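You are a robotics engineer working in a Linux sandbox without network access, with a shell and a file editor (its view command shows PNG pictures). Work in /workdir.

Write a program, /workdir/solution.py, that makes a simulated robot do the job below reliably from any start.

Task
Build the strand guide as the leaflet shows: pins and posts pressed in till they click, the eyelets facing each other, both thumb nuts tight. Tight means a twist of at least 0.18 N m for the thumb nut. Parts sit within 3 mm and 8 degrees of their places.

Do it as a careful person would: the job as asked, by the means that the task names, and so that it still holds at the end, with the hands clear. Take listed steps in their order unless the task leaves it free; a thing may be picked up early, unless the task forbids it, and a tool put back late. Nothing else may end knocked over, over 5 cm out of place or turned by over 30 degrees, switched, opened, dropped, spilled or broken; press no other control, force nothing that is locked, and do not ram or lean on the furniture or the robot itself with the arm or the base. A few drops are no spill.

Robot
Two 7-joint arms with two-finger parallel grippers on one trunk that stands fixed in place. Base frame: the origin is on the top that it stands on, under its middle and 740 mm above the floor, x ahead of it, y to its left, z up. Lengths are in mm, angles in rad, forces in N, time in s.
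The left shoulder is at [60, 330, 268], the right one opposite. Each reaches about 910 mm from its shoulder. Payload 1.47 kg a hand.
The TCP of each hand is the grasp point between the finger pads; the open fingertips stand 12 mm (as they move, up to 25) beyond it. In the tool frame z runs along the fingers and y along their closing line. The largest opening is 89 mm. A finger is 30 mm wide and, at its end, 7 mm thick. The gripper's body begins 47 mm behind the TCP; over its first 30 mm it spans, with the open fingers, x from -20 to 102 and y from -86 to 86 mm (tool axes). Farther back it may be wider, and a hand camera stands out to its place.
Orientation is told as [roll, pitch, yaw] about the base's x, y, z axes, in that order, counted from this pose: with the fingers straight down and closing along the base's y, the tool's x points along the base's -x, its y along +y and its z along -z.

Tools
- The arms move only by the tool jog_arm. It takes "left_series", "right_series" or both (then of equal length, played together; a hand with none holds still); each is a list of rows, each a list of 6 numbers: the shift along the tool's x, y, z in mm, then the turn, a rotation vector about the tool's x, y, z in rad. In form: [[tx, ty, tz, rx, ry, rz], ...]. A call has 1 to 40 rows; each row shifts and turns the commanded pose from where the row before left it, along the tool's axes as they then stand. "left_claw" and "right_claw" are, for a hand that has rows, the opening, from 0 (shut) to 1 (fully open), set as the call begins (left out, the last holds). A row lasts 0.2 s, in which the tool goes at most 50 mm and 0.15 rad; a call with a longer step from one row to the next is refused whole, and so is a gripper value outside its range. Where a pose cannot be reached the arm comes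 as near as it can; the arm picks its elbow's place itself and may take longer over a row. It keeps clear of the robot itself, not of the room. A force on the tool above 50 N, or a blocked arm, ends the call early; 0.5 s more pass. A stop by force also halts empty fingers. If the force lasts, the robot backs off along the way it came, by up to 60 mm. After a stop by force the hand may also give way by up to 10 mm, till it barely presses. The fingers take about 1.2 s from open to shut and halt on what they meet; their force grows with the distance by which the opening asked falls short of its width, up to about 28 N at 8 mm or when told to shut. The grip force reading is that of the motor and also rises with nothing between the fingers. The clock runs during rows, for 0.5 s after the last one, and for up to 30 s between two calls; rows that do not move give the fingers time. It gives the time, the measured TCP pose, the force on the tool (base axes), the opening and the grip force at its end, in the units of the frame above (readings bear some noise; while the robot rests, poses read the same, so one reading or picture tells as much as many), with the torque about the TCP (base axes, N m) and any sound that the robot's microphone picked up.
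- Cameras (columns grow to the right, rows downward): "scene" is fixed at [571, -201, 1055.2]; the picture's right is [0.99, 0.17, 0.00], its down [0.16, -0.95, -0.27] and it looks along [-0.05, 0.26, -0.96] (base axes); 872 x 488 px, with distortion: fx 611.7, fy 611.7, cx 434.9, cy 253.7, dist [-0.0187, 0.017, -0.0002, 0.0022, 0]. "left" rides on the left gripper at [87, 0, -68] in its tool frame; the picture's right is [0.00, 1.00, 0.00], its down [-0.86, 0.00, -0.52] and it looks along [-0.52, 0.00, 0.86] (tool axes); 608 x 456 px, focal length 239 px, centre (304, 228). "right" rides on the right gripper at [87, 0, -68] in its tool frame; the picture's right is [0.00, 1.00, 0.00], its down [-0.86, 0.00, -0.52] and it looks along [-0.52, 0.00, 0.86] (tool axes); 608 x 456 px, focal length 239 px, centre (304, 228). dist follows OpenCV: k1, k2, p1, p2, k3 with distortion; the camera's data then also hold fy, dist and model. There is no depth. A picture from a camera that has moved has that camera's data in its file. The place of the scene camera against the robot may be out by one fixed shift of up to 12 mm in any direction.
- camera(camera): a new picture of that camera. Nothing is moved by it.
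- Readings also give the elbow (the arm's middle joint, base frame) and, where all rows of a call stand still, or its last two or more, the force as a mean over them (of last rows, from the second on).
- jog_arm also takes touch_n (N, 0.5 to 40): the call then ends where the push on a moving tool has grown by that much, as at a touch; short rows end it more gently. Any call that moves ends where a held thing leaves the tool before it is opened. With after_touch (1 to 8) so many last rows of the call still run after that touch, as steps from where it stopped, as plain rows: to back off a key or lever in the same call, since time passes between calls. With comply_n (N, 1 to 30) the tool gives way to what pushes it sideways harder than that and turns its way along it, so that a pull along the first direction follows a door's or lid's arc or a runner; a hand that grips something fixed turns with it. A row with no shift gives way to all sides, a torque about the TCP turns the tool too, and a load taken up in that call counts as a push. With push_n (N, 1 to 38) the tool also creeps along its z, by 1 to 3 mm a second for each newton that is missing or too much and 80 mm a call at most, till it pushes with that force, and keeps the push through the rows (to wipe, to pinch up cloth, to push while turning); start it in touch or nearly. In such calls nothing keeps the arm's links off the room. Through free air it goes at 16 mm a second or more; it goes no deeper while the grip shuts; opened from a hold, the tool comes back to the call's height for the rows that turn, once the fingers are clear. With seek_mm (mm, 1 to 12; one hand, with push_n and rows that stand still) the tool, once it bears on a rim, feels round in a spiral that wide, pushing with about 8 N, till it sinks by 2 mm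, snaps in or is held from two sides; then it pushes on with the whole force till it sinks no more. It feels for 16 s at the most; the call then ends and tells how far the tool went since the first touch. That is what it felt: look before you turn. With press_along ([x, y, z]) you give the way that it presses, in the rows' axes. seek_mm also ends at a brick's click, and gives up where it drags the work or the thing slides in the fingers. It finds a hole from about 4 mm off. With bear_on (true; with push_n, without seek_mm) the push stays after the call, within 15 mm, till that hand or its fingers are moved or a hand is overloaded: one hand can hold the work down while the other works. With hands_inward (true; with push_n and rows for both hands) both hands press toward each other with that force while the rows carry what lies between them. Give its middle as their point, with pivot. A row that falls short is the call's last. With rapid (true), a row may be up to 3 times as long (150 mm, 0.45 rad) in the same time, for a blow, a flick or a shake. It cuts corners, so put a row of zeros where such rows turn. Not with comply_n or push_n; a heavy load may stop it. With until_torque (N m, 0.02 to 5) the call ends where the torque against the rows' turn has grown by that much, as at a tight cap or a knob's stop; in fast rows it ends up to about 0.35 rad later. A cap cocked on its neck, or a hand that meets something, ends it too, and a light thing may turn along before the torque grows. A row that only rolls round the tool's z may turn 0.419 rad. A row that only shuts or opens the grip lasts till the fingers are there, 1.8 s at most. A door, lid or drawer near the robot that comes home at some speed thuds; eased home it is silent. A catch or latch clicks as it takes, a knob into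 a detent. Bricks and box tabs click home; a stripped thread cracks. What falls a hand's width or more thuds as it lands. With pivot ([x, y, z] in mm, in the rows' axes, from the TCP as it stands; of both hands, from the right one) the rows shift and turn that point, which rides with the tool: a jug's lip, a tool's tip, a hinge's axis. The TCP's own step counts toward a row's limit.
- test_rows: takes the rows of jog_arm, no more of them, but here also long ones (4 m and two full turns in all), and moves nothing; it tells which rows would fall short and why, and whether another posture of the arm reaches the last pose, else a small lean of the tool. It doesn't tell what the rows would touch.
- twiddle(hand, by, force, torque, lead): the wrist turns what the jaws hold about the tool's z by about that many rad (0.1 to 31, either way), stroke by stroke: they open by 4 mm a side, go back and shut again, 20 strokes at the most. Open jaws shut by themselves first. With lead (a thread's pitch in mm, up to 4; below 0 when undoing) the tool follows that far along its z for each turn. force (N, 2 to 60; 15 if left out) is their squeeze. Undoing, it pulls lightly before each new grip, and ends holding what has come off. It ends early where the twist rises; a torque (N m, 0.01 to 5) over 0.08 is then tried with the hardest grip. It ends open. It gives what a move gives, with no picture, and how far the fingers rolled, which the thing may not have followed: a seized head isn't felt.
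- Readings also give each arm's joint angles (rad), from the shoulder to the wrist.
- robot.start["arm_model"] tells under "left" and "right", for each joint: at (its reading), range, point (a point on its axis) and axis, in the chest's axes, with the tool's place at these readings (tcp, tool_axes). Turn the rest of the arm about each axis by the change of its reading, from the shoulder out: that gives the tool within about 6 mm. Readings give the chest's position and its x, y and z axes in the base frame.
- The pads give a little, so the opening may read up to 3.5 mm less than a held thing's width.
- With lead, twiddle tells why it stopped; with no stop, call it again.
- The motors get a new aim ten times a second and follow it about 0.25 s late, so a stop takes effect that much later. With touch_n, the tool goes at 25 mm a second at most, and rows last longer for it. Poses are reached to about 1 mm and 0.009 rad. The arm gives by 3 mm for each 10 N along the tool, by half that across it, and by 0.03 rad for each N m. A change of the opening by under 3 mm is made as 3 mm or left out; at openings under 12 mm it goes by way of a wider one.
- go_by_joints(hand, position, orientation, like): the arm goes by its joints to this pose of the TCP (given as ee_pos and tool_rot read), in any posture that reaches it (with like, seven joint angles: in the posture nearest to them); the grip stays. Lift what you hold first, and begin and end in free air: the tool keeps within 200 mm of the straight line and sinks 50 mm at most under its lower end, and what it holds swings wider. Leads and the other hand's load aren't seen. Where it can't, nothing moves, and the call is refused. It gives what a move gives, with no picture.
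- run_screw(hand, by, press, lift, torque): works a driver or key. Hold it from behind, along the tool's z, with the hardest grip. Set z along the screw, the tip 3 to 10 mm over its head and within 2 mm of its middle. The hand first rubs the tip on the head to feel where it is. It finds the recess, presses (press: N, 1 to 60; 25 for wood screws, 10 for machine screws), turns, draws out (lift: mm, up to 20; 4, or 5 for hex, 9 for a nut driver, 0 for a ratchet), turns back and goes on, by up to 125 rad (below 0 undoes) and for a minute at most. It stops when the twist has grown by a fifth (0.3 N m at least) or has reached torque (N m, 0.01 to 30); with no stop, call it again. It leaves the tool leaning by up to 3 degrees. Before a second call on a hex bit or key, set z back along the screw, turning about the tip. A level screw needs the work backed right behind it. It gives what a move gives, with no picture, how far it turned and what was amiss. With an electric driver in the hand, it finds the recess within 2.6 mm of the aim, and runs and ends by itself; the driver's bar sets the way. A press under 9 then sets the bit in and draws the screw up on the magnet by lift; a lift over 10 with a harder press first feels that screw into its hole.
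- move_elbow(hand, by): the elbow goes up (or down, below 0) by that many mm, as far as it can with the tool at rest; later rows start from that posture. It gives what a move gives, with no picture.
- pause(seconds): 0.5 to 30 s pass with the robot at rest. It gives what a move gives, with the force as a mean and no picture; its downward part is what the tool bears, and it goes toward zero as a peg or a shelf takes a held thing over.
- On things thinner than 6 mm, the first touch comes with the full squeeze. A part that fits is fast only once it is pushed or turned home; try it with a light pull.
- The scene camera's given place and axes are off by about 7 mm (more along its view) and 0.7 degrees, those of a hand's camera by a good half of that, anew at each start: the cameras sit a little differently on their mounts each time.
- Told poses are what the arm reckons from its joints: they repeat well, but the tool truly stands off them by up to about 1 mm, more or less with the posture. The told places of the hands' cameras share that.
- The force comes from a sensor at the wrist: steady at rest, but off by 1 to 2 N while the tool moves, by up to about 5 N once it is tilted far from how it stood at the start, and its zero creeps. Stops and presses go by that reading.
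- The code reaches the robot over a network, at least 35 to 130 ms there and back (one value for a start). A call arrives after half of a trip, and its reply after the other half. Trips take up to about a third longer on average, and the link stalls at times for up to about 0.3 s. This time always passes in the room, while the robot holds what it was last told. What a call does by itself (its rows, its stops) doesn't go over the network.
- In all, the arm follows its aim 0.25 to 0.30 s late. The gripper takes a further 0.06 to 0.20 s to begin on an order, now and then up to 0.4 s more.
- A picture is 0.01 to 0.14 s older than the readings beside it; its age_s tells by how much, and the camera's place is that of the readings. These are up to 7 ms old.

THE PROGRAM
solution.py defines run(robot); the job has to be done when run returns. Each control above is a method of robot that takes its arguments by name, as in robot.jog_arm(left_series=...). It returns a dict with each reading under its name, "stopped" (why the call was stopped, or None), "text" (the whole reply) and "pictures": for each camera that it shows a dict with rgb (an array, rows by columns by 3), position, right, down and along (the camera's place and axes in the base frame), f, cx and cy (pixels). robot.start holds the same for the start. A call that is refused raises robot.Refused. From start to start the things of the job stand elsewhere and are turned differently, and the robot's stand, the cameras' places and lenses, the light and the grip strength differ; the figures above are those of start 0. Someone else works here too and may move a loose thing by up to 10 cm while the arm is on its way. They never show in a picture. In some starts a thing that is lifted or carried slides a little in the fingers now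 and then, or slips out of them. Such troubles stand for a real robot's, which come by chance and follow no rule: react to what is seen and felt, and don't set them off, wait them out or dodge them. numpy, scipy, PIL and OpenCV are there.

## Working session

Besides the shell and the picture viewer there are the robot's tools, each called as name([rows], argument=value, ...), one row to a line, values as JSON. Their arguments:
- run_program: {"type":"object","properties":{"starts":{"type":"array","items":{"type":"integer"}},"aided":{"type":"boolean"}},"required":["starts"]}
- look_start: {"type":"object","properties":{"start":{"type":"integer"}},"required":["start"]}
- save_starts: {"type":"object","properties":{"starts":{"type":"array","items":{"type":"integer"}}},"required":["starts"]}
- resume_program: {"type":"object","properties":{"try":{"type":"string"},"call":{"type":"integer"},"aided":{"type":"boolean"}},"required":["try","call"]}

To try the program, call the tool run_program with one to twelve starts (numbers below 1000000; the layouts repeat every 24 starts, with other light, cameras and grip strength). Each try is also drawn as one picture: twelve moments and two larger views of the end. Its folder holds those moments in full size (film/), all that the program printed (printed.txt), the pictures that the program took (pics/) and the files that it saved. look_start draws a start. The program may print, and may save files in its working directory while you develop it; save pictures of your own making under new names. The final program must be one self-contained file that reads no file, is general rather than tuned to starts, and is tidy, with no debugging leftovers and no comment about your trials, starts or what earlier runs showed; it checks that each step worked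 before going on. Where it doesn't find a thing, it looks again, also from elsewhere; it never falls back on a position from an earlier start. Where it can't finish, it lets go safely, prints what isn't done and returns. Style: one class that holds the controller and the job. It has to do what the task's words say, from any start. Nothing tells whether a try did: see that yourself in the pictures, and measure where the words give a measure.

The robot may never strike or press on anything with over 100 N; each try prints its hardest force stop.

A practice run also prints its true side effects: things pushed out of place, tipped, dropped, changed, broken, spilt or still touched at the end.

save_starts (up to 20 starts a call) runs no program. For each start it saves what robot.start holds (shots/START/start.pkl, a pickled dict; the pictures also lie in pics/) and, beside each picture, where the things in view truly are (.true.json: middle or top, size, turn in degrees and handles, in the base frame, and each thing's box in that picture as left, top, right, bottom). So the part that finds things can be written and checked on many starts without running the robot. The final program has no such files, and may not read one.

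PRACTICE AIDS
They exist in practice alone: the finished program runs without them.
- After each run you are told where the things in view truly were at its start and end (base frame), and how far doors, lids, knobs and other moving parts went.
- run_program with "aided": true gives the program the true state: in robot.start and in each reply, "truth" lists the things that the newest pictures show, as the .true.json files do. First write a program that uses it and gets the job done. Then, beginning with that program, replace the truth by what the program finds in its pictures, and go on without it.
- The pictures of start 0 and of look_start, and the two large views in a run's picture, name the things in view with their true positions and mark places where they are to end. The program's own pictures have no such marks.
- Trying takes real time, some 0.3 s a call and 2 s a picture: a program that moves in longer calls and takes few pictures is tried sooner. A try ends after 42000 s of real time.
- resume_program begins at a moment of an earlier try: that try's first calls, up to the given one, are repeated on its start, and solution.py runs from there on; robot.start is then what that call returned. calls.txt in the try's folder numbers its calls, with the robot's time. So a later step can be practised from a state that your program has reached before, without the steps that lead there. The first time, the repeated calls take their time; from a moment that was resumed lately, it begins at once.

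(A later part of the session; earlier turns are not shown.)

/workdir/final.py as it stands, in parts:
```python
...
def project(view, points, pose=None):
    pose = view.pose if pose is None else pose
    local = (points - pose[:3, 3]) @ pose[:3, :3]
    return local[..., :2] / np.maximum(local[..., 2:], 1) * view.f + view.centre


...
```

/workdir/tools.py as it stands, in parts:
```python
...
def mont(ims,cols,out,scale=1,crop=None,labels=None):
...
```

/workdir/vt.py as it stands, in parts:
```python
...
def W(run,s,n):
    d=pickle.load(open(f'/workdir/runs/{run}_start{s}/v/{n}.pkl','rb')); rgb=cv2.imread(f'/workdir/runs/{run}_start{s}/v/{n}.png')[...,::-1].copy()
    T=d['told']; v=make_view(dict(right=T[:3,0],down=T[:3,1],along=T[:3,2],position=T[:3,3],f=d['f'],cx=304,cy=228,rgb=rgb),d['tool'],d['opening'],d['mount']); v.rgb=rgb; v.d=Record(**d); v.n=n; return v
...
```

run_program(starts=[13,16,17,20], aided=true)

```text
start 13: the program ran to its end; ended at 543 s after 348 calls; force stops 0; side effects: none; picture: runs/026_start13/film.png
truly, at the start (base frame, mm): strand guide base middle [446.0, 162.0, 29.0], turned 45.0 degrees; grooved roller middle [271.0, -292.0, 11.0], turned 33.0 degrees; grooved roller middle [338.0, -248.0, 11.0], turned 33.0 degrees; grooved roller middle [405.0, -204.0, 11.0], turned 33.0 degrees; grooved roller middle [263.0, -208.0, 11.0], turned 33.0 degrees; grooved roller middle [330.0, -164.0, 11.0], turned 33.0 degrees; spacer sleeve middle [787.0, 215.0, 15.0], turned 54.0 degrees; spacer sleeve middle [825.0, 267.0, 15.0], turned 54.0 degrees; roller guard middle [682.0, 331.0, 33.0], turned 54.0 degrees; axle pin middle [164.0, -166.0, 25.0], turned 33.0 degrees; axle pin middle [205.0, -138.0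, 25.0], turned 33.0 degrees; axle pin middle [247.0, -111.0, 25.0], turned 33.0 degrees; axle pin middle [289.0, -83.0, 25.0], turned 33.0 degrees; axle pin middle [331.0, -56.0, 25.0], turned 33.0 degrees; eyelet post middle [733.0, 251.0, 22.0], turned 54.0 degrees; thumb nut middle [742.0, 170.0, 12.0], turned 54.0 degrees
truly, at the end (base frame, mm): strand guide base middle [446.0, 162.0, 29.0], turned 45.0 degrees; grooved roller middle [271.0, -293.0, 11.0], turned 33.0 degrees; grooved roller middle [338.0, -248.0, 11.0], turned 33.0 degrees; grooved roller middle [405.0, -204.0, 11.0], turned 33.0 degrees; grooved roller middle [263.0, -208.0, 11.0], turned 33.0 degrees; grooved roller middle [433.0, 150.0, 25.0], turned 101.0 degrees; spacer sleeve middle [789.0, 212.0, 15.0], turned 57.0 degrees; spacer sleeve middle [433.0, 242.0, 9.0], turned 21.0 degrees; roller guard middle [573.0, 270.0, 32.0], turned 20.0 degrees; axle pin middle [163.0, -166.0, 25.0], turned 33.0 degrees; axle pin middle [287.0, -160.0, 11.0], turned -8.0 degrees; axle pin middle [432.0, -37.0, 20.0], turned -43.0 degrees; axle pin middle [417.0, 121.0, 38.0], turned 49.0 degrees; axle pin middle [331.0, -55.0, 25.0], turned 24.0 degrees; eyelet post middle [771.0, 224.0, 21.0], turned 54.0 degrees; thumb nut middle [744.0, 169.0, 12.0], turned 56.0 degrees
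Stopped: dev stop. Not done: pin, pin, pin, pin, roller, roller, roller, roller, roller, post, post, sleeve, sleeve, guard, nut, nut.
t=543 calls=348

start 16: the program ran to its end; ended at 530 s after 354 calls; force stops 0; side effects: none; picture: runs/026_start16/film.png
truly, at the start (base frame, mm): strand guide base middle [456.0, 134.0, 29.0], turned 36.0 degrees; grooved roller middle [269.0, -296.0, 11.0], turned 34.0 degrees; grooved roller middle [335.0, -252.0, 11.0], turned 34.0 degrees; grooved roller middle [401.0, -207.0, 11.0], turned 34.0 degrees; grooved roller middle [260.0, -212.0, 11.0], turned 34.0 degrees; grooved roller middle [326.0, -167.0, 11.0], turned 34.0 degrees; spacer sleeve middle [767.0, 197.0, 15.0], turned 34.0 degrees; spacer sleeve middle [820.0, 233.0, 15.0], turned 34.0 degrees; roller guard middle [708.0, 342.0, 33.0], turned 34.0 degrees; axle pin middle [160.0, -170.0, 25.0], turned 34.0 degrees; axle pin middle [202.0, -143.0, 25.0], turned 34.0 degrees; axle pin middle [243.0, -115.0, 25.0], turned 34.0 degrees; axle pin middle [285.0, -87.0, 25.0], turned 34.0 degrees; axle pin middle [326.0, -59.0, 25.0], turned 34.0 degrees; eyelet post middle [729.0, 249.0, 22.0], turned 34.0 degrees; thumb nut middle [710.0, 170.0, 12.0], turned 34.0 degrees
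truly, at the end (base frame, mm): strand guide base middle [456.0, 134.0, 29.0], turned 36.0 degrees; grooved roller middle [269.0, -296.0, 11.0], turned 34.0 degrees; grooved roller middle [335.0, -252.0, 11.0], turned 34.0 degrees; grooved roller middle [401.0, -207.0, 11.0], turned 34.0 degrees; grooved roller middle [260.0, -212.0, 11.0], turned 34.0 degrees; grooved roller middle [448.0, 125.0, 25.0], turned -138.0 degrees; spacer sleeve middle [782.0, 209.0, 13.0], turned -42.0 degrees; spacer sleeve middle [523.0, 137.0, 27.0], turned 87.0 degrees; roller guard middle [601.0, 232.0, 26.0], turned -180.0 degrees; axle pin middle [160.0, -171.0, 25.0], turned 34.0 degrees; axle pin middle [287.0, -160.0, 11.0], turned -30.0 degrees; axle pin middle [382.0, -59.0, 11.0], turned 105.0 degrees; axle pin middle [422.0, 104.0, 38.0], turned -103.0 degrees; axle pin middle [326.0, -59.0, 25.0], turned 26.0 degrees; eyelet post middle [728.0, 250.0, 22.0], turned 34.0 degrees; thumb nut middle [709.0, 171.0, 12.0], turned 36.0 degrees
Stopped: dev stop. Not done: pin, pin, pin, pin, roller, roller, roller, roller, roller, post, post, sleeve, sleeve, guard, nut, nut.
t=530 calls=354

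start 17: the program ran to its end; ended at 540 s after 337 calls; force stops 0; side effects: none; picture: runs/026_start17/film.png
truly, at the start (base frame, mm): strand guide base middle [435.0, 125.0, 29.0], turned 49.0 degrees; grooved roller middle [257.0, -276.0, 11.0], turned 36.0 degrees; grooved roller middle [322.0, -229.0, 11.0], turned 36.0 degrees; grooved roller middle [387.0, -182.0, 11.0], turned 36.0 degrees; grooved roller middle [246.0, -191.0, 11.0], turned 36.0 degrees; grooved roller middle [311.0, -145.0, 11.0], turned 36.0 degrees; spacer sleeve middle [788.0, 214.0, 15.0], turned 58.0 degrees; spacer sleeve middle [822.0, 268.0, 15.0], turned 58.0 degrees; roller guard middle [676.0, 323.0, 33.0], turned 58.0 degrees; axle pin middle [145.0, -153.0, 25.0], turned 36.0 degrees; axle pin middle [185.0, -124.0, 25.0], turned 36.0 degrees; axle pin middle [226.0, -95.0, 25.0], turned 36.0 degrees; axle pin middle [266.0, -66.0, 25.0], turned 36.0 degrees; axle pin middle [307.0, -37.0, 25.0], turned 36.0 degrees; eyelet post middle [731.0, 246.0, 22.0], turned 58.0 degrees; thumb nut middle [746.0, 166.0, 12.0], turned 58.0 degrees
truly, at the end (base frame, mm): strand guide base middle [435.0, 125.0, 29.0], turned 49.0 degrees; grooved roller middle [257.0, -276.0, 11.0], turned 36.0 degrees; grooved roller middle [322.0, -229.0, 11.0], turned 36.0 degrees; grooved roller middle [387.0, -182.0, 11.0], turned 36.0 degrees; grooved roller middle [246.0, -192.0, 11.0], turned 36.0 degrees; grooved roller middle [460.0, 154.0, 25.0], turned -73.0 degrees; spacer sleeve middle [788.0, 213.0, 15.0], turned 61.0 degrees; spacer sleeve middle [843.0, 324.0, 15.0], turned 67.0 degrees; roller guard middle [556.0, 252.0, 32.0], turned -179.0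 degrees; axle pin middle [144.0, -154.0, 25.0], turned 36.0 degrees; axle pin middle [278.0, -166.0, 24.0], turned 109.0 degrees; axle pin middle [431.0, -75.0, 20.0], turned -174.0 degrees; axle pin middle [266.0, -66.0, 25.0], turned 42.0 degrees; axle pin middle [307.0, -36.0, 25.0], turned 49.0 degrees; eyelet post middle [714.0, 212.0, 21.0], turned -114.0 degrees; thumb nut middle [772.0, 141.0, 12.0], turned 30.0 degrees
Stopped: dev stop. Not done: pin, pin, pin, pin, roller, roller, roller, roller, roller, post, post, sleeve, sleeve, guard, nut, nut.
t=540 calls=337

start 20: the program ran to its end; ended at 536 s after 352 calls; force stops 0; side effects: none; picture: runs/026_start20/film.png
truly, at the start (base frame, mm): strand guide base middle [444.0, 119.0, 29.0], turned 54.0 degrees; grooved roller middle [252.0, -269.0, 11.0], turned 37.0 degrees; grooved roller middle [317.0, -221.0, 11.0], turned 37.0 degrees; grooved roller middle [381.0, -173.0, 11.0], turned 37.0 degrees; grooved roller middle [240.0, -185.0, 11.0], turned 37.0 degrees; grooved roller middle [304.0, -137.0, 11.0], turned 37.0 degrees; spacer sleeve middle [768.0, 189.0, 15.0], turned 38.0 degrees; spacer sleeve middle [819.0, 228.0, 15.0], turned 38.0 degrees; roller guard middle [700.0, 329.0, 33.0], turned 38.0 degrees; axle pin middle [138.0, -149.0, 25.0], turned 37.0 degrees; axle pin middle [178.0, -119.0, 25.0], turned 37.0 degrees; axle pin middle [218.0, -89.0, 25.0], turned 37.0 degrees; axle pin middle [258.0, -59.0, 25.0], turned 37.0 degrees; axle pin middle [298.0, -29.0, 25.0], turned 37.0 degrees; eyelet post middle [726.0, 238.0, 22.0], turned 38.0 degrees; thumb nut middle [712.0, 158.0, 12.0], turned 38.0 degrees
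truly, at the end (base frame, mm): strand guide base middle [444.0, 119.0, 29.0], turned 54.0 degrees; grooved roller middle [252.0, -269.0, 11.0], turned 37.0 degrees; grooved roller middle [316.0, -221.0, 11.0], turned 37.0 degrees; grooved roller middle [380.0, -173.0, 11.0], turned 37.0 degrees; grooved roller middle [239.0, -185.0, 11.0], turned 37.0 degrees; grooved roller middle [412.0, 103.0, 25.0], turned 121.0 degrees; spacer sleeve middle [768.0, 188.0, 15.0], turned 38.0 degrees; spacer sleeve middle [452.0, 186.0, 27.0], turned 87.0 degrees; roller guard middle [557.0, 248.0, 29.0], turned 40.0 degrees; axle pin middle [138.0, -149.0, 25.0], turned 37.0 degrees; axle pin middle [272.0, -159.0, 24.0], turned 114.0 degrees; axle pin middle [464.0, -44.0, 7.0], turned -174.0 degrees; axle pin middle [345.0, -11.0, 7.0], turned -121.0 degrees; axle pin middle [298.0, -29.0, 25.0], turned 53.0 degrees; eyelet post middle [726.0, 239.0, 22.0], turned 38.0 degrees; thumb nut middle [692.0, 193.0, 12.0], turned 26.0 degrees
Stopped: dev stop. Not done: pin, pin, pin, pin, roller, roller, roller, roller, roller, post, post, sleeve, sleeve, guard, nut, nut.
t=536 calls=352
```

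```bash
cd /workdir; grep -h "DROP\|TROUBLE\|Trace\|leant" runs/026_*/log.txt | cut -c1-150; cat > tmp/drops.py <<'E'
import json
def drops(runs=('026',)):
    out=[]
    for run in runs:
        for d in sorted(glob.glob(f'/workdir/runs/{run}_start*')):
            s=int(d.split('start')[1])
            for l in open(d+'/log.txt'):
                if l.startswith('# DROP ['):
                    kind,far,close,at,c,tilt,yaw=json.loads(l[7:]); out.append(Record(run=run,s=s,kind=kind,far=far,close=close,at=np.array(at),c=np.array(c),tilt=tilt,yaw=yaw))
    return out
E
python3 - <<'E'
from vt import *
exec(open('tmp/drops.py').read())
ims=[];labs=[]
for D in drops():
    if not D.close: continue
    v=W(D.run,D.s,D.close[0]); u=project(v,D.c[None])[0].astype(int); r=48
    ims.append(v.rgb[max(0,u[1]-r):u[1]+r,max(0,u[0]-r):u[0]+r]); labs.append(f'{D.s}:{D.far} t{D.tilt} z{D.c[2]:.0f}')
mont(ims,10,'tmp/m.png',labels=labs,scale=2)
E
```

```text
# DROP ["pin", 60, [63, 66, 69], [331.0, -55.0, 0.0], [331.0, -55.0, 25.0], 0, 24.0]
# DROP ["pin", 87, [90, 93, 96], [417.0, 126.0, 0.0], [417.0, 121.0, 38.0], 0, 49.0]
# DROP ["pin", 114, [117, 120, 123], [431.0, -37.0, 0.0], [432.0, -37.0, 20.0], 0, -43.0]
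# DROP ["pin", 139, [142, 145, 148], [296.0, -182.0, 0.0], [296.0, -186.0, 24.0], 0, 90.0]
# DROP ["sleeve", 173, [176, 179, 182], [784.0, 219.0, 0.0], [785.0, 215.0, 15.0], 0, 55.0]
# DROP ["post", 196, [199, 202, 205], [733.0, 250.0, 0.0], [771.0, 224.0, 21.0], 180, 54.0]
# DROP ["nut", 219, [222, 225, 228], [740.0, 168.0, 0.0], [744.0, 169.0, 12.0], 0, 56.0]
236 367s jog_a l {'touch': 8} [851.8 324.2  43. ] F[-0.1  0.1  0.4] w42.0 [2.79, -1.18, -2.48, 1.16, -1.55, 0.62, 1.3]  the left forearm leant on some
237 368s jog_a l {'claw': 0.0} [851.8 324.4  43.4] F[1.  0.1 1.8] w26.4 [2.79, -1.18, -2.48, 1.16, -1.56, 0.62, 1.31]  the left forearm leant on somet
238 370s jog_a l  [849.  322.  129.6] F[ 0.   0.3 -0.2] w26.4 [2.72, -1.04, -2.35, 1.22, -1.44, 0.74, 1.18]  the left forearm leant on something, up t
# DROP nut not seen 245
# DROP post not seen 263
# DROP ["sleeve", 281, [284, 287, 290], [488.0, 204.0, 0.0], [433.0, 242.0, 9.0], 90, 21.0]
# DROP ["roller", 310, [313, 316, 319], [438.0, 154.0, 0.0], [433.0, 150.0, 25.0], 0, 101.0]
# DROP ["guard", 335, [338, 341, 344], [573.0, 274.0, 0.0], [573.0, 270.0, 32.0], 1, 20.0]
# TROUBLE dev stop
# DROP ["pin", 60, [63, 66, 69], [325.0, -58.0, 0.0], [326.0, -59.0, 25.0], 0, 26.0]
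# DROP ["pin", 87, [90, 93, 96], [421.0, 103.0, 0.0], [422.0, 104.0, 38.0], 0, -103.0]
# DROP ["pin", 114, [117, 120, 123], [410.0, -59.0, 0.0], [382.0, -59.0, 11.0], 69, 105.0]
# DROP ["pin", 139, [142, 145, 148], [289.0, -185.0, 0.0], [287.0, -160.0, 11.0], 100, -30.0]
# DROP ["sleeve", 173, [176, 179, 182], [765.0, 198.0, 0.0], [783.0, 209.0, 13.0], 90, -42.0]
# DROP ["post", 196, [199, 202, 205], [728.0, 250.0, 0.0], [728.0, 250.0, 22.0], 0, 34.0]
# DROP ["nut", 219, [222, 225, 228], [706.0, 170.0, 0.0], [709.0, 170.0, 12.0], 0, 35.0]
235 353s jog_a l {'touch': 8} [865.  291.3  61.4] F[-0.2 -0.3 -0.4] w42.0 [2.81, -1.17, -2.55, 1.14, -1.28, 0.38, 0.82] stopped in row 6 (left hand): 
# TROUBLE the fingers met something beside the nut
# DROP post not seen 255
# DROP ["sleeve", 273, [276, 279, 282], [505.0, 170.0, 0.0], [523.0, 137.0, 27.0], 90, 87.0]
# DROP ["roller", 307, [310, 313, 316], [448.0, 128.0, 0.0], [448.0, 125.0, 25.0], 0, -138.0]
# DROP ["guard", 341, [344, 347, 350], [600.0, 225.0, 0.0], [601.0, 232.0, 26.0], 5, -180.0]
# TROUBLE dev stop
# DROP ["pin", 62, [65, 68, 71], [307.0, -37.0, 0.0], [307.0, -36.0, 25.0], 0, 49.0]
# DROP ["pin", 90, [93, 96, 99], [418.0, 100.0, 0.0], [266.0, -66.0, 25.0], 0, 42.0]
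# DROP ["pin", 117, [120, 123, 126], [433.0, -72.0, 0.0], [431.0, -75.0, 20.0], 0, -174.0]
# DROP ["pin", 144, [147, 150, 153], [275.0, -164.0, 0.0], [278.0, -166.0, 24.0], 0, 109.0]
# DROP ["sleeve", 178, [181, 184, 187], [786.0, 216.0, 0.0], [788.0, 213.0, 15.0], 0, 61.0]
# DROP ["post", 201, [204, 207, 210], [730.0, 247.0, 0.0], [714.0, 212.0, 21.0], 180, -114.0]
# DROP ["nut", 225, [228, 231, 234], [744.0, 167.0, 0.0], [772.0, 141.0, 12.0], 180, 30.0]
241 382s jog_a l {'touch': 8} [844.4 326.7  39.3] F[ 0.6 -0.2  0.4] w42.4 [2.78, -1.15, -2.5, 1.2, -1.54, 0.6, 1.32]  the left forearm leant on someth
242 383s jog_a l {'claw': 0.0} [843.9 327.3  39. ] F[ 1.1 -0.3  1. ] w26.9 [2.78, -1.15, -2.5, 1.21, -1.55, 0.6, 1.33]  the left forearm leant on some
243 385s jog_a l  [842.1 326.1 129.8] F[ 1.  -0.3 -0.4] w26.9 [2.71, -1.01, -2.38, 1.27, -1.43, 0.71, 1.2]  the left forearm leant on something, up to
# DROP nut not seen 250
# DROP post not seen 268
# TROUBLE the sleeve is not where it was
# DROP ["roller", 299, [302, 305, 308], [428.0, 118.0, 0.0], [460.0, 154.0, 25.0], 0, -73.0]
# DROP ["guard", 324, [327, 330, 333], [555.0, 247.0, 0.0], [556.0, 252.0, 32.0], 1, -179.0]
# TROUBLE dev stop
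# DROP ["pin", 60, [63, 66, 69], [300.0, -28.0, 0.0], [298.0, -29.0, 25.0], 0, 53.0]
# DROP ["pin", 87, [90, 93, 96], [424.0, 83.0, 0.0], [421.0, 81.0, 38.0], 0, -65.0]
# DROP ["pin", 114, [117, 120, 123], [461.0, -78.0, 0.0], [464.0, -44.0, 7.0], 100, -174.0]
# DROP ["pin", 140, [143, 146, 149], [270.0, -157.0, 0.0], [272.0, -159.0, 24.0], 0, 114.0]
# DROP ["sleeve", 174, [177, 180, 183], [766.0, 190.0, 0.0], [769.0, 188.0, 15.0], 0, 38.0]
# DROP ["post", 199, [202, 205, 208], [726.0, 240.0, 0.0], [726.0, 239.0, 22.0], 0, 38.0]
# DROP ["nut", 222, [225, 228, 231], [710.0, 159.0, 0.0], [693.0, 193.0, 12.0], 180, 26.0]
240 369s jog_a l {'touch': 8} [862.  274.   75.7] F[ 0.1 -1.2  0.2] w42.0 [2.8, -1.14, -2.51, 1.17, -1.31, 0.4, 0.85] stopped in row 5 (left hand): th
# TROUBLE the fingers met something beside the nut
241 371s jog_a l  [860.3 272.9 130.1] F[ 0.3 -1.6  0.2] w42.3 [2.76, -1.06, -2.43, 1.22, -1.26, 0.48, 0.78]  the left forearm leant on something, up t
# DROP post not seen 260
# DROP ["sleeve", 278, [281, 284, 287], [479.0, 169.0, 0.0], [452.0, 186.0, 27.0], 90, 87.0]
# DROP ["roller", 312, [315, 318, 321], [438.0, 112.0, 0.0], [412.0, 103.0, 25.0], 0, 121.0]
# DROP ["guard", 339, [342, 345, 348], [552.0, 252.0, 0.0], [557.0, 248.0, 29.0], 2, 40.0]
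# TROUBLE dev stop
```

View /workdir/tmp/m.png

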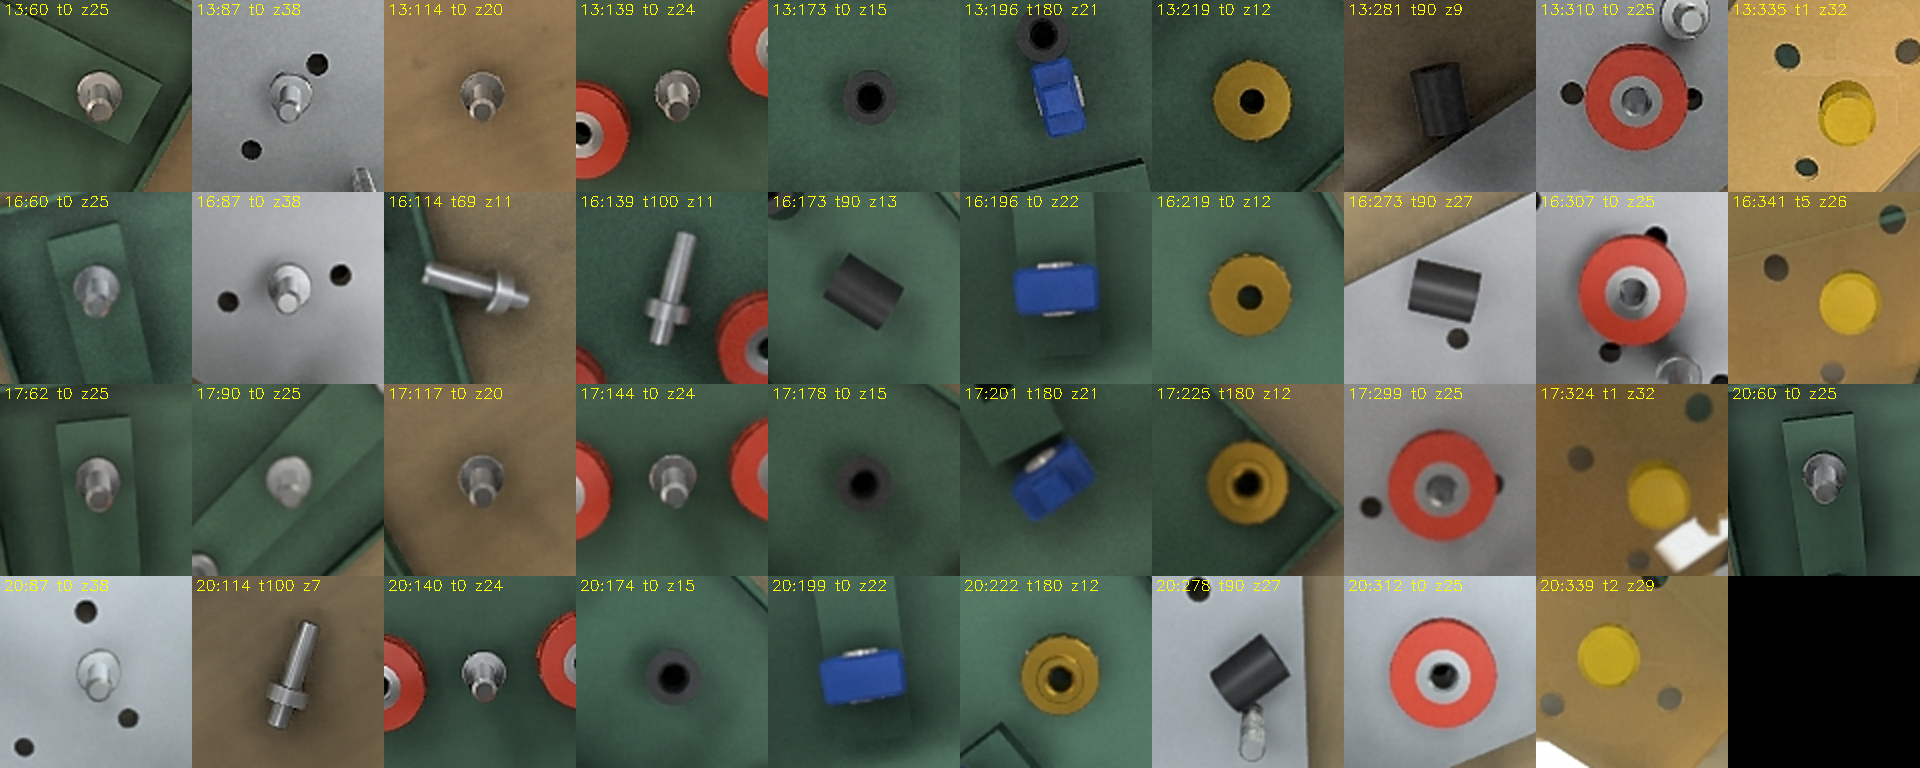

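```bash
cd /workdir; ls; wc -l src/*.py; cat mk.sh; cat src/a_geometry.py
```

```text
__pycache__
dev.py
dev0.py
e.py
ed.py
final.py
geo1.py
geo2.py
kin.py
kin2.py
lib0.py
mk.sh
pics
runs
shots
sm.py
solution.py
src
src_024
start0
tmp
tools.py
vt.py
  394 src/a_geometry.py
  366 src/b_vision.py
  194 src/c_motion.py
  435 src/d_job.py
 1389 total
#!/bin/bash
# mk.sh [stop step] [resume state file]
cd /workdir
cat src/a_geometry.py src/b_vision.py src/c_motion.py src/d_job.py > final.py
{ cat final.py; echo "STOP=${1:-99}; RESUME='${2:-}'"; cat dev.py; } > solution.py
python3 -m py_compile solution.py
"""Builds the strand guide with two arms, guided by the hand cameras and by touch.

Lengths are in mm and angles in rad. A pose is a 4 x 4 matrix; a part's own frame
has its origin in the middle of its underside and its z up.
"""
from itertools import product
from types import SimpleNamespace as Record

import cv2
import numpy as np
from numpy.linalg import inv, norm
from scipy.optimize import least_squares
from scipy.spatial.transform import Rotation

HANDS = ("left", "right")
UP = np.array([0.0, 0.0, 1.0])
FINGERS_DOWN = np.diag([-1.0, 1.0, -1.0])
FULL_OPENING = 88.8
CAMERA_PLACE = np.array([87.0, 0.0, -68.0])
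CAMERA_PITCH = 0.543
HEADINGS = np.radians(np.arange(-180, 180, 10.0))

PIN_PLACES = [(30, 16.5), (-30, 16.5), (60, -16.5), (0, -16.5), (-60, -16.5)]
POST_PLACES = [(106, 0), (-106, 0)]
STUD_PLACES = [(75, 32), (-75, 32)]
BASE_TOP = 18.0
TRAY_FLOOR = 4.0
TRAY_RIM = 20.0
RACK_TOP = 15.0
TRAY_HALF = (128.0, 120.0)
LEAFLET_WIDTH = 420.0
# Cross-sections (y, z) of the leaflet's stand; the printed sheet joins the first two corners.
LEAFLET_SECTIONS = {
    "leaflet": np.array([(0.0, 4.0), (150.0, 264.0), (200.0, 0.0)]),
    "lying leaflet": np.array([(0.0, 198.0), (230.0, 4.0), (-35.0, 0.0)]),
}

# Solids are upright prisms (x, y, bottom, top, a, b): a box with half sides a and b, or
# a cylinder of radius a where b is 0. Marks are flat rings and squares (x, y, z, a, b).
SOLIDS = {
    "base": [(0, 0, 0, 18, 125, 52)] + [(x, y, 18, 58, 4, 0) for x, y in STUD_PLACES],
    "pin": [(0, 0, 0, 10, 4, 0), (0, 0, 10, 16, 8, 0), (0, 0, 16, 40, 4, 0)],
    "roller": [(0, 0, 0, 14, 18, 0)],
    "post": [(0, 0, 0, 10.6, 4.9, 4.9), (0, 0, 10.6, 33.4, 6.4, 12.4)],
    "sleeve": [(0, 0, 0, 22, 9, 0)],
    "guard": [(0, 2, 0, 5, 92, 44), (0, 12, 5, 25, 10, 0)],
    "nut": [(0, 0, 0, 7, 9, 0), (0, 0, 7, 16, 13.3, 0)],
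    "tray": [(side * (TRAY_HALF[0] - 1.5), 0, 0, TRAY_RIM, 1.5, TRAY_HALF[1]) for side in (-1, 1)]
    + [(0, side * (TRAY_HALF[1] - 1.5), 0, TRAY_RIM, TRAY_HALF[0], 1.5) for side in (-1, 1)],
}
MARKS = {
    "base": [(x, y, 18, 4.1, 0) for x, y in PIN_PLACES]
    + [(x, y, 18, 5.1, 5.1) for x, y in POST_PLACES],
    "roller": [(0, 0, 14, 9.5, 0), (0, 0, 14, 4.5, 0)],
    "sleeve": [(0, 0, 22, 4.7, 0)],
    "guard": [(x, y, 5, 5, 0) for x, y in PIN_PLACES + STUD_PLACES],
    "nut": [(0, 0, 16, 4, 0)],
}
EYELET = Record(height=23.0, out=7.5, radius=6.3)
# The solid by whose top a thing's colour is sought.
FACES = {kind: SOLIDS[kind][index] for kind, index in dict(
    base=0, pin=1, roller=0, post=1, sleeve=0, guard=0, nut=1).items()}
FACES["tray"] = (0, 0, 0, TRAY_RIM, *TRAY_HALF)
ROUND = ("pin", "roller", "sleeve", "nut")
# Likely errors of shifts and turns: of a thing that stands level, and of a camera's seat.
LEVEL = np.array([10, 10, 0, 0, 0, 0.3])
MOUNT_ERRORS = np.array([3, 3, 5, 0.006, 0.006, 0.006])

# How each part is handled. tips: height of the fingertips over its underside; width: what
# the grip reads on it; wide, loose: openings to take it and to let it go; waits, sits: height
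# of its underside in the tray and on the base; travel: from the rim to its seat; entered: how
# near its seat it surely is past the rim; foot: where and how wide a fallen one is held.
HANDLING = {
    "pin": Record(tips=17.0, width=8, wide=26, loose=22, waits=5, sits=8, travel=10,
                  entered=8.5, foot=(10, 16, 16)),
    "roller": Record(tips=3.6, width=36, wide=52, loose=44, waits=4, sits=24, travel=24,
                     entered=7, foot=(0, 5, 36)),
    "post": Record(tips=16.0, width=26, wide=42, loose=38, waits=5, sits=8, travel=10,
                   entered=6.5, foot=(0, 8, 10)),
    "sleeve": Record(tips=7.5, width=18, wide=36, loose=30, waits=4, sits=18, travel=40,
                     entered=7, foot=(0, 8.5, 18)),
    "guard": Record(tips=9.5, width=20, wide=40, loose=34, waits=20, sits=40, travel=18,
                    entered=5.5, foot=None),
    "nut": Record(tips=3.0, width=26.5, wide=42, loose=38, waits=4, sits=52.4, travel=5.6,
                  entered=3.6, foot=(0, 5.5, 18)),
}
# How a dropped part may come to rest: its spin about its own axis, then its tilt.
UPRIGHT, ON_SIDE, UPENDED = (0, 0), (0, np.pi / 2), (0, np.pi)
RESTS = {
    "pin": [UPRIGHT, (0, 1.736)],
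    "roller": [UPRIGHT, ON_SIDE],
    "post": [UPRIGHT, ON_SIDE, (np.pi / 2, np.pi / 2), UPENDED],
    "sleeve": [UPRIGHT, ON_SIDE],
    "guard": [UPRIGHT],
    "nut": [UPRIGHT, (0, 1.03), ON_SIDE, UPENDED],
}
NUT_TIGHT_HEIGHT = 45.0
# The least fit of outline and of colour by which a part is known, in the order of the search.
LEAST = dict(roller=(0.45, 0.5), post=(0.33, 0.5), guard=(0.3, 0.5), sleeve=(0.33, 0.2),
             pin=(0.3, 0.75), nut=(0.48, 0.6))
PRESSED = ("pin", "post")
STEPS = [(kind, place) for kind, places in (
    ("pin", PIN_PLACES), ("roller", PIN_PLACES), ("post", POST_PLACES), ("sleeve", STUD_PLACES),
    ("guard", [(0, 0)]), ("nut", STUD_PLACES)) for place in places]
CARRY_HEIGHT = 130.0
LEANS = (0.0, 0.26, 0.52, 0.7, -0.2)
# Bearings of the shoulder that turn the upper arm's bulge away from the work.
TUCKED, SWUNG = -0.7, -2.97
POSTURES = (("left", False), ("left", True), ("right", False))
LOOKOUTS = (("left", (380, 230, 250)), ("right", (450, 0, 250)),
            ("right", (420, -330, 150)), ("left", (660, 300, 150)))


class Trouble(Exception):
    """A step did not work."""


# ---------------------------------------------------------------- poses

def frame(x=0.0, y=0.0, z=0.0, yaw=0.0):
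    """Upright poses; the arguments broadcast."""
    x, y, z, yaw = np.broadcast_arrays(x, y, z, yaw)
    pose = np.zeros(x.shape + (4, 4))
    pose[..., 0, 0] = pose[..., 1, 1] = np.cos(yaw)
    pose[..., 1, 0], pose[..., 0, 1] = np.sin(yaw), -np.sin(yaw)
    pose[..., 2, 2] = pose[..., 3, 3] = 1
    pose[..., 0, 3], pose[..., 1, 3], pose[..., 2, 3] = x, y, z
    return pose


def rigid(axes, place):
    pose = np.eye(4)
    pose[:3, :3], pose[:3, 3] = axes, place
    return pose


def screw(step):
    """The pose made of a shift and a rotation vector."""
    return rigid(Rotation.from_rotvec(step[3:]).as_matrix(), step[:3])


def tipped(tilt):
    """The pose turned about y, which takes z toward x."""
    return screw(np.array([0, 0, 0, 0, tilt, 0.0]))


def leaning(lean):
    """Tool axes with the camera on the +x side and the fingertips tipped toward that side."""
    c, s = np.cos(lean), np.sin(lean)
    return np.array([[c, 0, s], [0, -1, 0], [s, 0, -c]])


def apply(pose, points):
    return points @ pose[..., :3, :3].swapaxes(-1, -2) + pose[..., None, :3, 3]


def raised(pose, by):
    return frame(z=by) @ pose


def yaw_of(pose):
    return np.arctan2(pose[..., 1, 0], pose[..., 0, 0])


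def tilt_of(pose):
    return np.arccos(np.clip(pose[..., 2, 2], -1, 1))


def wrap(angle):
    return (angle + np.pi) % (2 * np.pi) - np.pi


def ramp(value, low, high):
    return np.clip((value - low) / (high - low), 0, 1)


def other_hand(hand):
    return HANDS[1 - HANDS.index(hand)]


def thing(kind, pose, solids=None):
    return Record(kind=kind, pose=pose, solids=solids or SOLIDS.get(kind, []), seated=False,
                  failed=[])


# ---------------------------------------------------------------- the arm

def chain(arm, joints):
    """Tool poses, joint points and joint axes for rows of joint angles."""
    turn = np.tile(np.eye(3), (len(joints), 1, 1))
    shift = np.tile(arm.chest, (len(joints), 1))
    points, axes = [], []
    for point, axis, angle in zip(arm.point, arm.axis, (joints - arm.at).T):
        points.append(turn @ point + shift)
        axes.append(turn @ axis)
        turn = turn @ Rotation.from_rotvec(np.outer(angle, axis)).as_matrix()
        shift = points[-1] - turn @ point
    tool = np.tile(np.eye(4), (len(joints), 1, 1))
    tool[:, :3, :3], tool[:, :3, 3] = turn @ arm.tool_axes.T, turn @ arm.tcp + shift
    return tool, np.stack(points, 1), np.stack(axes, 1)


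def solve(arm, poses, shoulder=None):
    """Joint angles for tool poses, with the elbow up, and which poses they reach.

    The shoulder faces the hand unless its bearing is given.
    """
    offset = poses[:, :2, 3] - arm.point[0, :2]
    bearing = np.arctan2(offset[:, 1], offset[:, 0])
    stretch = ramp(norm(offset, axis=1), 250, 850)
    joints = np.zeros((len(poses), 7))
    joints[:, 0], joints[:, 1], joints[:, 3] = bearing, 1.1 * stretch - 0.2, 2.5 - 1.5 * stretch
    joints[:, 5], joints[:, 6] = 1.0, wrap(bearing - yaw_of(poses))
    if shoulder is not None:
        joints[:, 0], joints[:, 2] = shoulder, bearing - shoulder
        joints[:, 1] *= np.sign(np.cos(shoulder))
    joints[:, ::2] *= np.sign(arm.axis_sign)
    free = [j for j in range(7) if j != (2 if shoulder is None else 0)]
    for _ in range(24):
        tool, points, axes = chain(arm, joints)
        turn = Rotation.from_matrix(poses[:, :3, :3] @ tool[:, :3, :3].swapaxes(1, 2))
        error = np.c_[poses[:, :3, 3] - tool[:, :3, 3], 250 * turn.as_rotvec()]
        slopes = np.concatenate([np.cross(axes, tool[:, None, :3, 3] - points), 250 * axes], 2)
        slopes = slopes[:, free]
        damping = (9 + 0.2 * (error ** 2).sum(1))[:, None, None] * np.eye(6)
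        step = np.linalg.solve(slopes @ slopes.swapaxes(1, 2) + damping, slopes @ error[..., None])
        joints[:, free] += step[..., 0]
        joints[:, 6] = wrap(joints[:, 6])
        joints[:, 3] = np.maximum(joints[:, 3], 0.5)
    return joints, norm(error, axis=1) < 0.5


def strain(arm, joints):
    """A cost that rises near joint limits, a straight elbow and a straight or twisted wrist."""
    slack = np.minimum(joints - arm.range[:, 0], arm.range[:, 1] - joints)[:, [1, 3, 4, 5, 6]]
    return (4 * (ramp(slack, 0.3, 0.1) ** 2).sum(1) + 100 * (slack.min(1) < 0.07)
            + 8 * ramp(joints[:, 3], 1.1, 0.55) ** 2 + 8 * ramp(joints[:, 5], 0.5, 0.1) ** 2
            + 8 * ramp(abs(joints[:, 4]), 0.6, 1.6) ** 2)


def tip_depth(opening):
    """How far the fingertips stand beyond the TCP."""
    return 24.9 - 13.3 * (opening / FULL_OPENING) ** 2.6


def stance(handling, lean, offset):
    """The tool's pose for a grasp, in the frame of the part, with the camera on its +x side."""
    tip = tip_depth(handling.width)
    return rigid(leaning(lean), (offset + 15.4 * lean - tip * np.sin(lean), 0,
                                 handling.tips + tip * np.cos(lean) + 15 * abs(np.sin(lean))))


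def foot_grasps(kind):
    """Grasps at a part's foot that leave its top free, and how much of the foot each covers."""
    low, high, width = HANDLING[kind].foot
    tip = tip_depth(width)
    pad = np.array([(x, 0, tip - z) for x in np.linspace(-15, 15, 21) for z in range(0, 41, 2)])
    foot = np.array([(0, 0, z) for z in np.linspace(low, high, 12)])
    grasps, shares = [], []
    for lean, offset in product(np.radians(np.arange(40, 321, 10)), np.arange(-15, 15.1, 1.5)):
        grasp = rigid(leaning(lean), (offset - tip * np.sin(lean), 0, 0))
        points = apply(grasp, pad)
        grasp = raised(grasp, high - points[abs(points[:, 0]) < 17, 2].max())
        x, _, z = apply(inv(grasp), foot).T
        share = (ramp(15 - abs(x), -0.5, 1.5) * ramp(tip - z, 0, 3)).mean()
        if share > 0.4:
            grasps.append(grasp)
            shares.append(share)
    return np.array(grasps), np.array(shares)


def finger_solids(opening):
    """The fingers and the linkage behind them as boxes in the tool's frame."""
    tip = tip_depth(opening)
    boxes = [(0, 0, -130, tip - 40, 18, opening / 2 + 50)]
    for side in (-1, 1):
        boxes.append((0, side * (opening / 2 + 3.8), tip - 13, tip, 15, 3.8))
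        boxes.append((0, side * (opening / 2 + 6), tip - 40, tip - 13, 15, 6))
    return boxes


def finger_points(opening):
    """Points on the faces of both fingers, in the tool's frame."""
    rim = [(0, 0), (7.6, 0), (11.5, 13), (0, 13), (12, 25), (12, 37), (28, 45)]
    return np.array([(x, side * (opening / 2 + y), tip_depth(opening) - z)
                     for side in (-1, 1) for y, z in rim for x in (-15, -7.5, 0, 7.5, 15)])


def arm_spheres(arm, joints):
    """Middles and radii of spheres that cover the arm and the hand's body, and the tool poses."""
    tool, points, axes = chain(arm, joints)
    shoulder, upper, elbow, wrist, flange = (points[:, j] for j in (1, 2, 3, 4, 6))
    side, hinge, reach = axes[:, 1], axes[:, 3], -np.sign(arm.axis_sign) * axes[:, 4]
    spheres = [(shoulder - 70 * side, 64), (shoulder + 0.375 * (upper - shoulder) - 60 * side, 70)]
    spheres += [(shoulder + t * (upper - shoulder), 48) for t in (0.3, 0.5, 0.7, 0.9)]
    spheres += [(elbow + v * hinge, 58) for v in (0, 45, 85)]
    spheres += [(elbow + t * (wrist - elbow) + v * hinge, 58) for t, v in ((0.15, 65), (0.3, 35))]
    spheres += [(wrist + u * reach, 46) for u in (60, 120, 180)]
    spheres += [(wrist, 62), ((wrist + flange) / 2, 55), (flange, 50)]
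    body = [(0, 0, -105, 44), (0, 30, -68, 21), (0, -30, -68, 21), (0, 60, -68, 21),
            (0, -60, -68, 21), (50, 0, -80, 20), (84, 0, -68, 24)]
    spheres += [(apply(tool, np.array([b[:3]]))[:, 0], b[3]) for b in body]
    return np.stack([s[0] for s in spheres], 1), np.array([s[1] for s in spheres]), tool


# ---------------------------------------------------------------- solids

def gap_to(item, points):
    """Distance of points from a thing, counting the room under it as taken."""
    local = apply(inv(item.pose), points)
    if item.kind in LEAFLET_SECTIONS:
        corners = LEAFLET_SECTIONS[item.kind]
        across, inside = np.inf, True
        for a, b in zip(corners, np.roll(corners, 1, 0)):
            offset, edge = local[..., 1:] - a, b - a
            foot = np.clip(offset @ edge / (edge @ edge), 0, 1)[..., None] * edge
            across = np.minimum(across, norm(offset - foot, axis=-1))
            inside = inside & (offset @ [-edge[1], edge[0]] > 0)
        return join(np.where(inside, -across, across), abs(local[..., 0]) - LEAFLET_WIDTH / 2)
    gap = np.inf
    for x, y, _, top, a, b in item.solids:
        dx, dy = abs(local[..., 0] - x), abs(local[..., 1] - y)
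        flat = join(dx - a, dy - b) if b else np.hypot(dx, dy) - a
        gap = np.minimum(gap, join(flat, local[..., 2] - top))
    return gap


def join(one, other):
    """Signed distance from the overlap of two shapes that are bounded at right angles."""
    return (np.hypot(np.maximum(one, 0), np.maximum(other, 0))
            + np.minimum(np.maximum(one, other), 0))


def hidden(points, eye, pose, solids, grow):
    """Which points the solids, grown by that much, hide from the eye."""
    local = apply(inv(pose), np.vstack([points, eye]))
    start, ray = local[:-1], local[-1] - local[:-1] + 1e-9
    covered = np.zeros(len(points), bool)
    for x, y, bottom, top, a, b in solids:
        origin = start - (x, y, (bottom + top) / 2)
        half = np.array([a, b or a, (top - bottom) / 2]) + grow
        ends = (-half - origin) / ray, (half - origin) / ray
        enter, leave = np.minimum(*ends).max(1), np.maximum(*ends).min(1)
        if not b:
            square = (ray[:, :2] ** 2).sum(1)
            middle = -(origin[:, :2] * ray[:, :2]).sum(1) / square
            spread = middle ** 2 - ((origin[:, :2] ** 2).sum(1) - half[0] ** 2) / square
            spread = np.sqrt(np.maximum(spread, 0))
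            enter, leave = np.maximum(enter, middle - spread), np.minimum(leave, middle + spread)
        covered |= np.maximum(enter, 0) < np.minimum(leave, 1)
    return covered


def border(x, y, z, a, b, step):
    """Points round a level ring or rectangle, and their tangents."""
    if not b:
        angle = np.linspace(0, 2 * np.pi, max(12, int(2 * np.pi * a / step)), endpoint=False)
        c, s = np.cos(angle), np.sin(angle)
        return np.c_[x + a * c, y + a * s, z + 0 * c], np.c_[-s, c, 0 * c]
    corners = np.array([(x + a, y + b, z), (x - a, y + b, z), (x - a, y - b, z), (x + a, y - b, z)])
    return merged([line(p, q, step) for p, q in zip(corners, np.roll(corners, 1, 0))])


def line(start, end, step):
    length = norm(np.subtract(end, start))
    count = max(3, int(length / step))
    tangent = np.subtract(end, start) / length
    along = (np.arange(count) + 1) / (count + 1) * length
    return start + along[:, None] * tangent, np.tile(tangent, (count, 1))


def merged(pieces):
    return tuple(np.concatenate(column) for column in zip(*pieces))


def hull(solids):
    """Points round the rims of solids."""
    return np.vstack([border(x, y, z, a, b, (a + b) / 5)[0]
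                      for x, y, bottom, top, a, b in solids for z in (bottom, top)])


def bounds(item):
    """The middle of a thing's bounding box, and the height of its lowest point."""
    points = apply(item.pose, hull(item.solids))
    return (points.min(0) + points.max(0)) / 2, points[:, 2].min()


def resting(kind, spin, tilt):
    """The pose of a part that rests at height 0 with its middle over the origin."""
    item = thing(kind, tipped(tilt) @ frame(yaw=spin))
    middle, lowest = bounds(item)
    return frame(*-middle[:2], -lowest) @ item.pose
```

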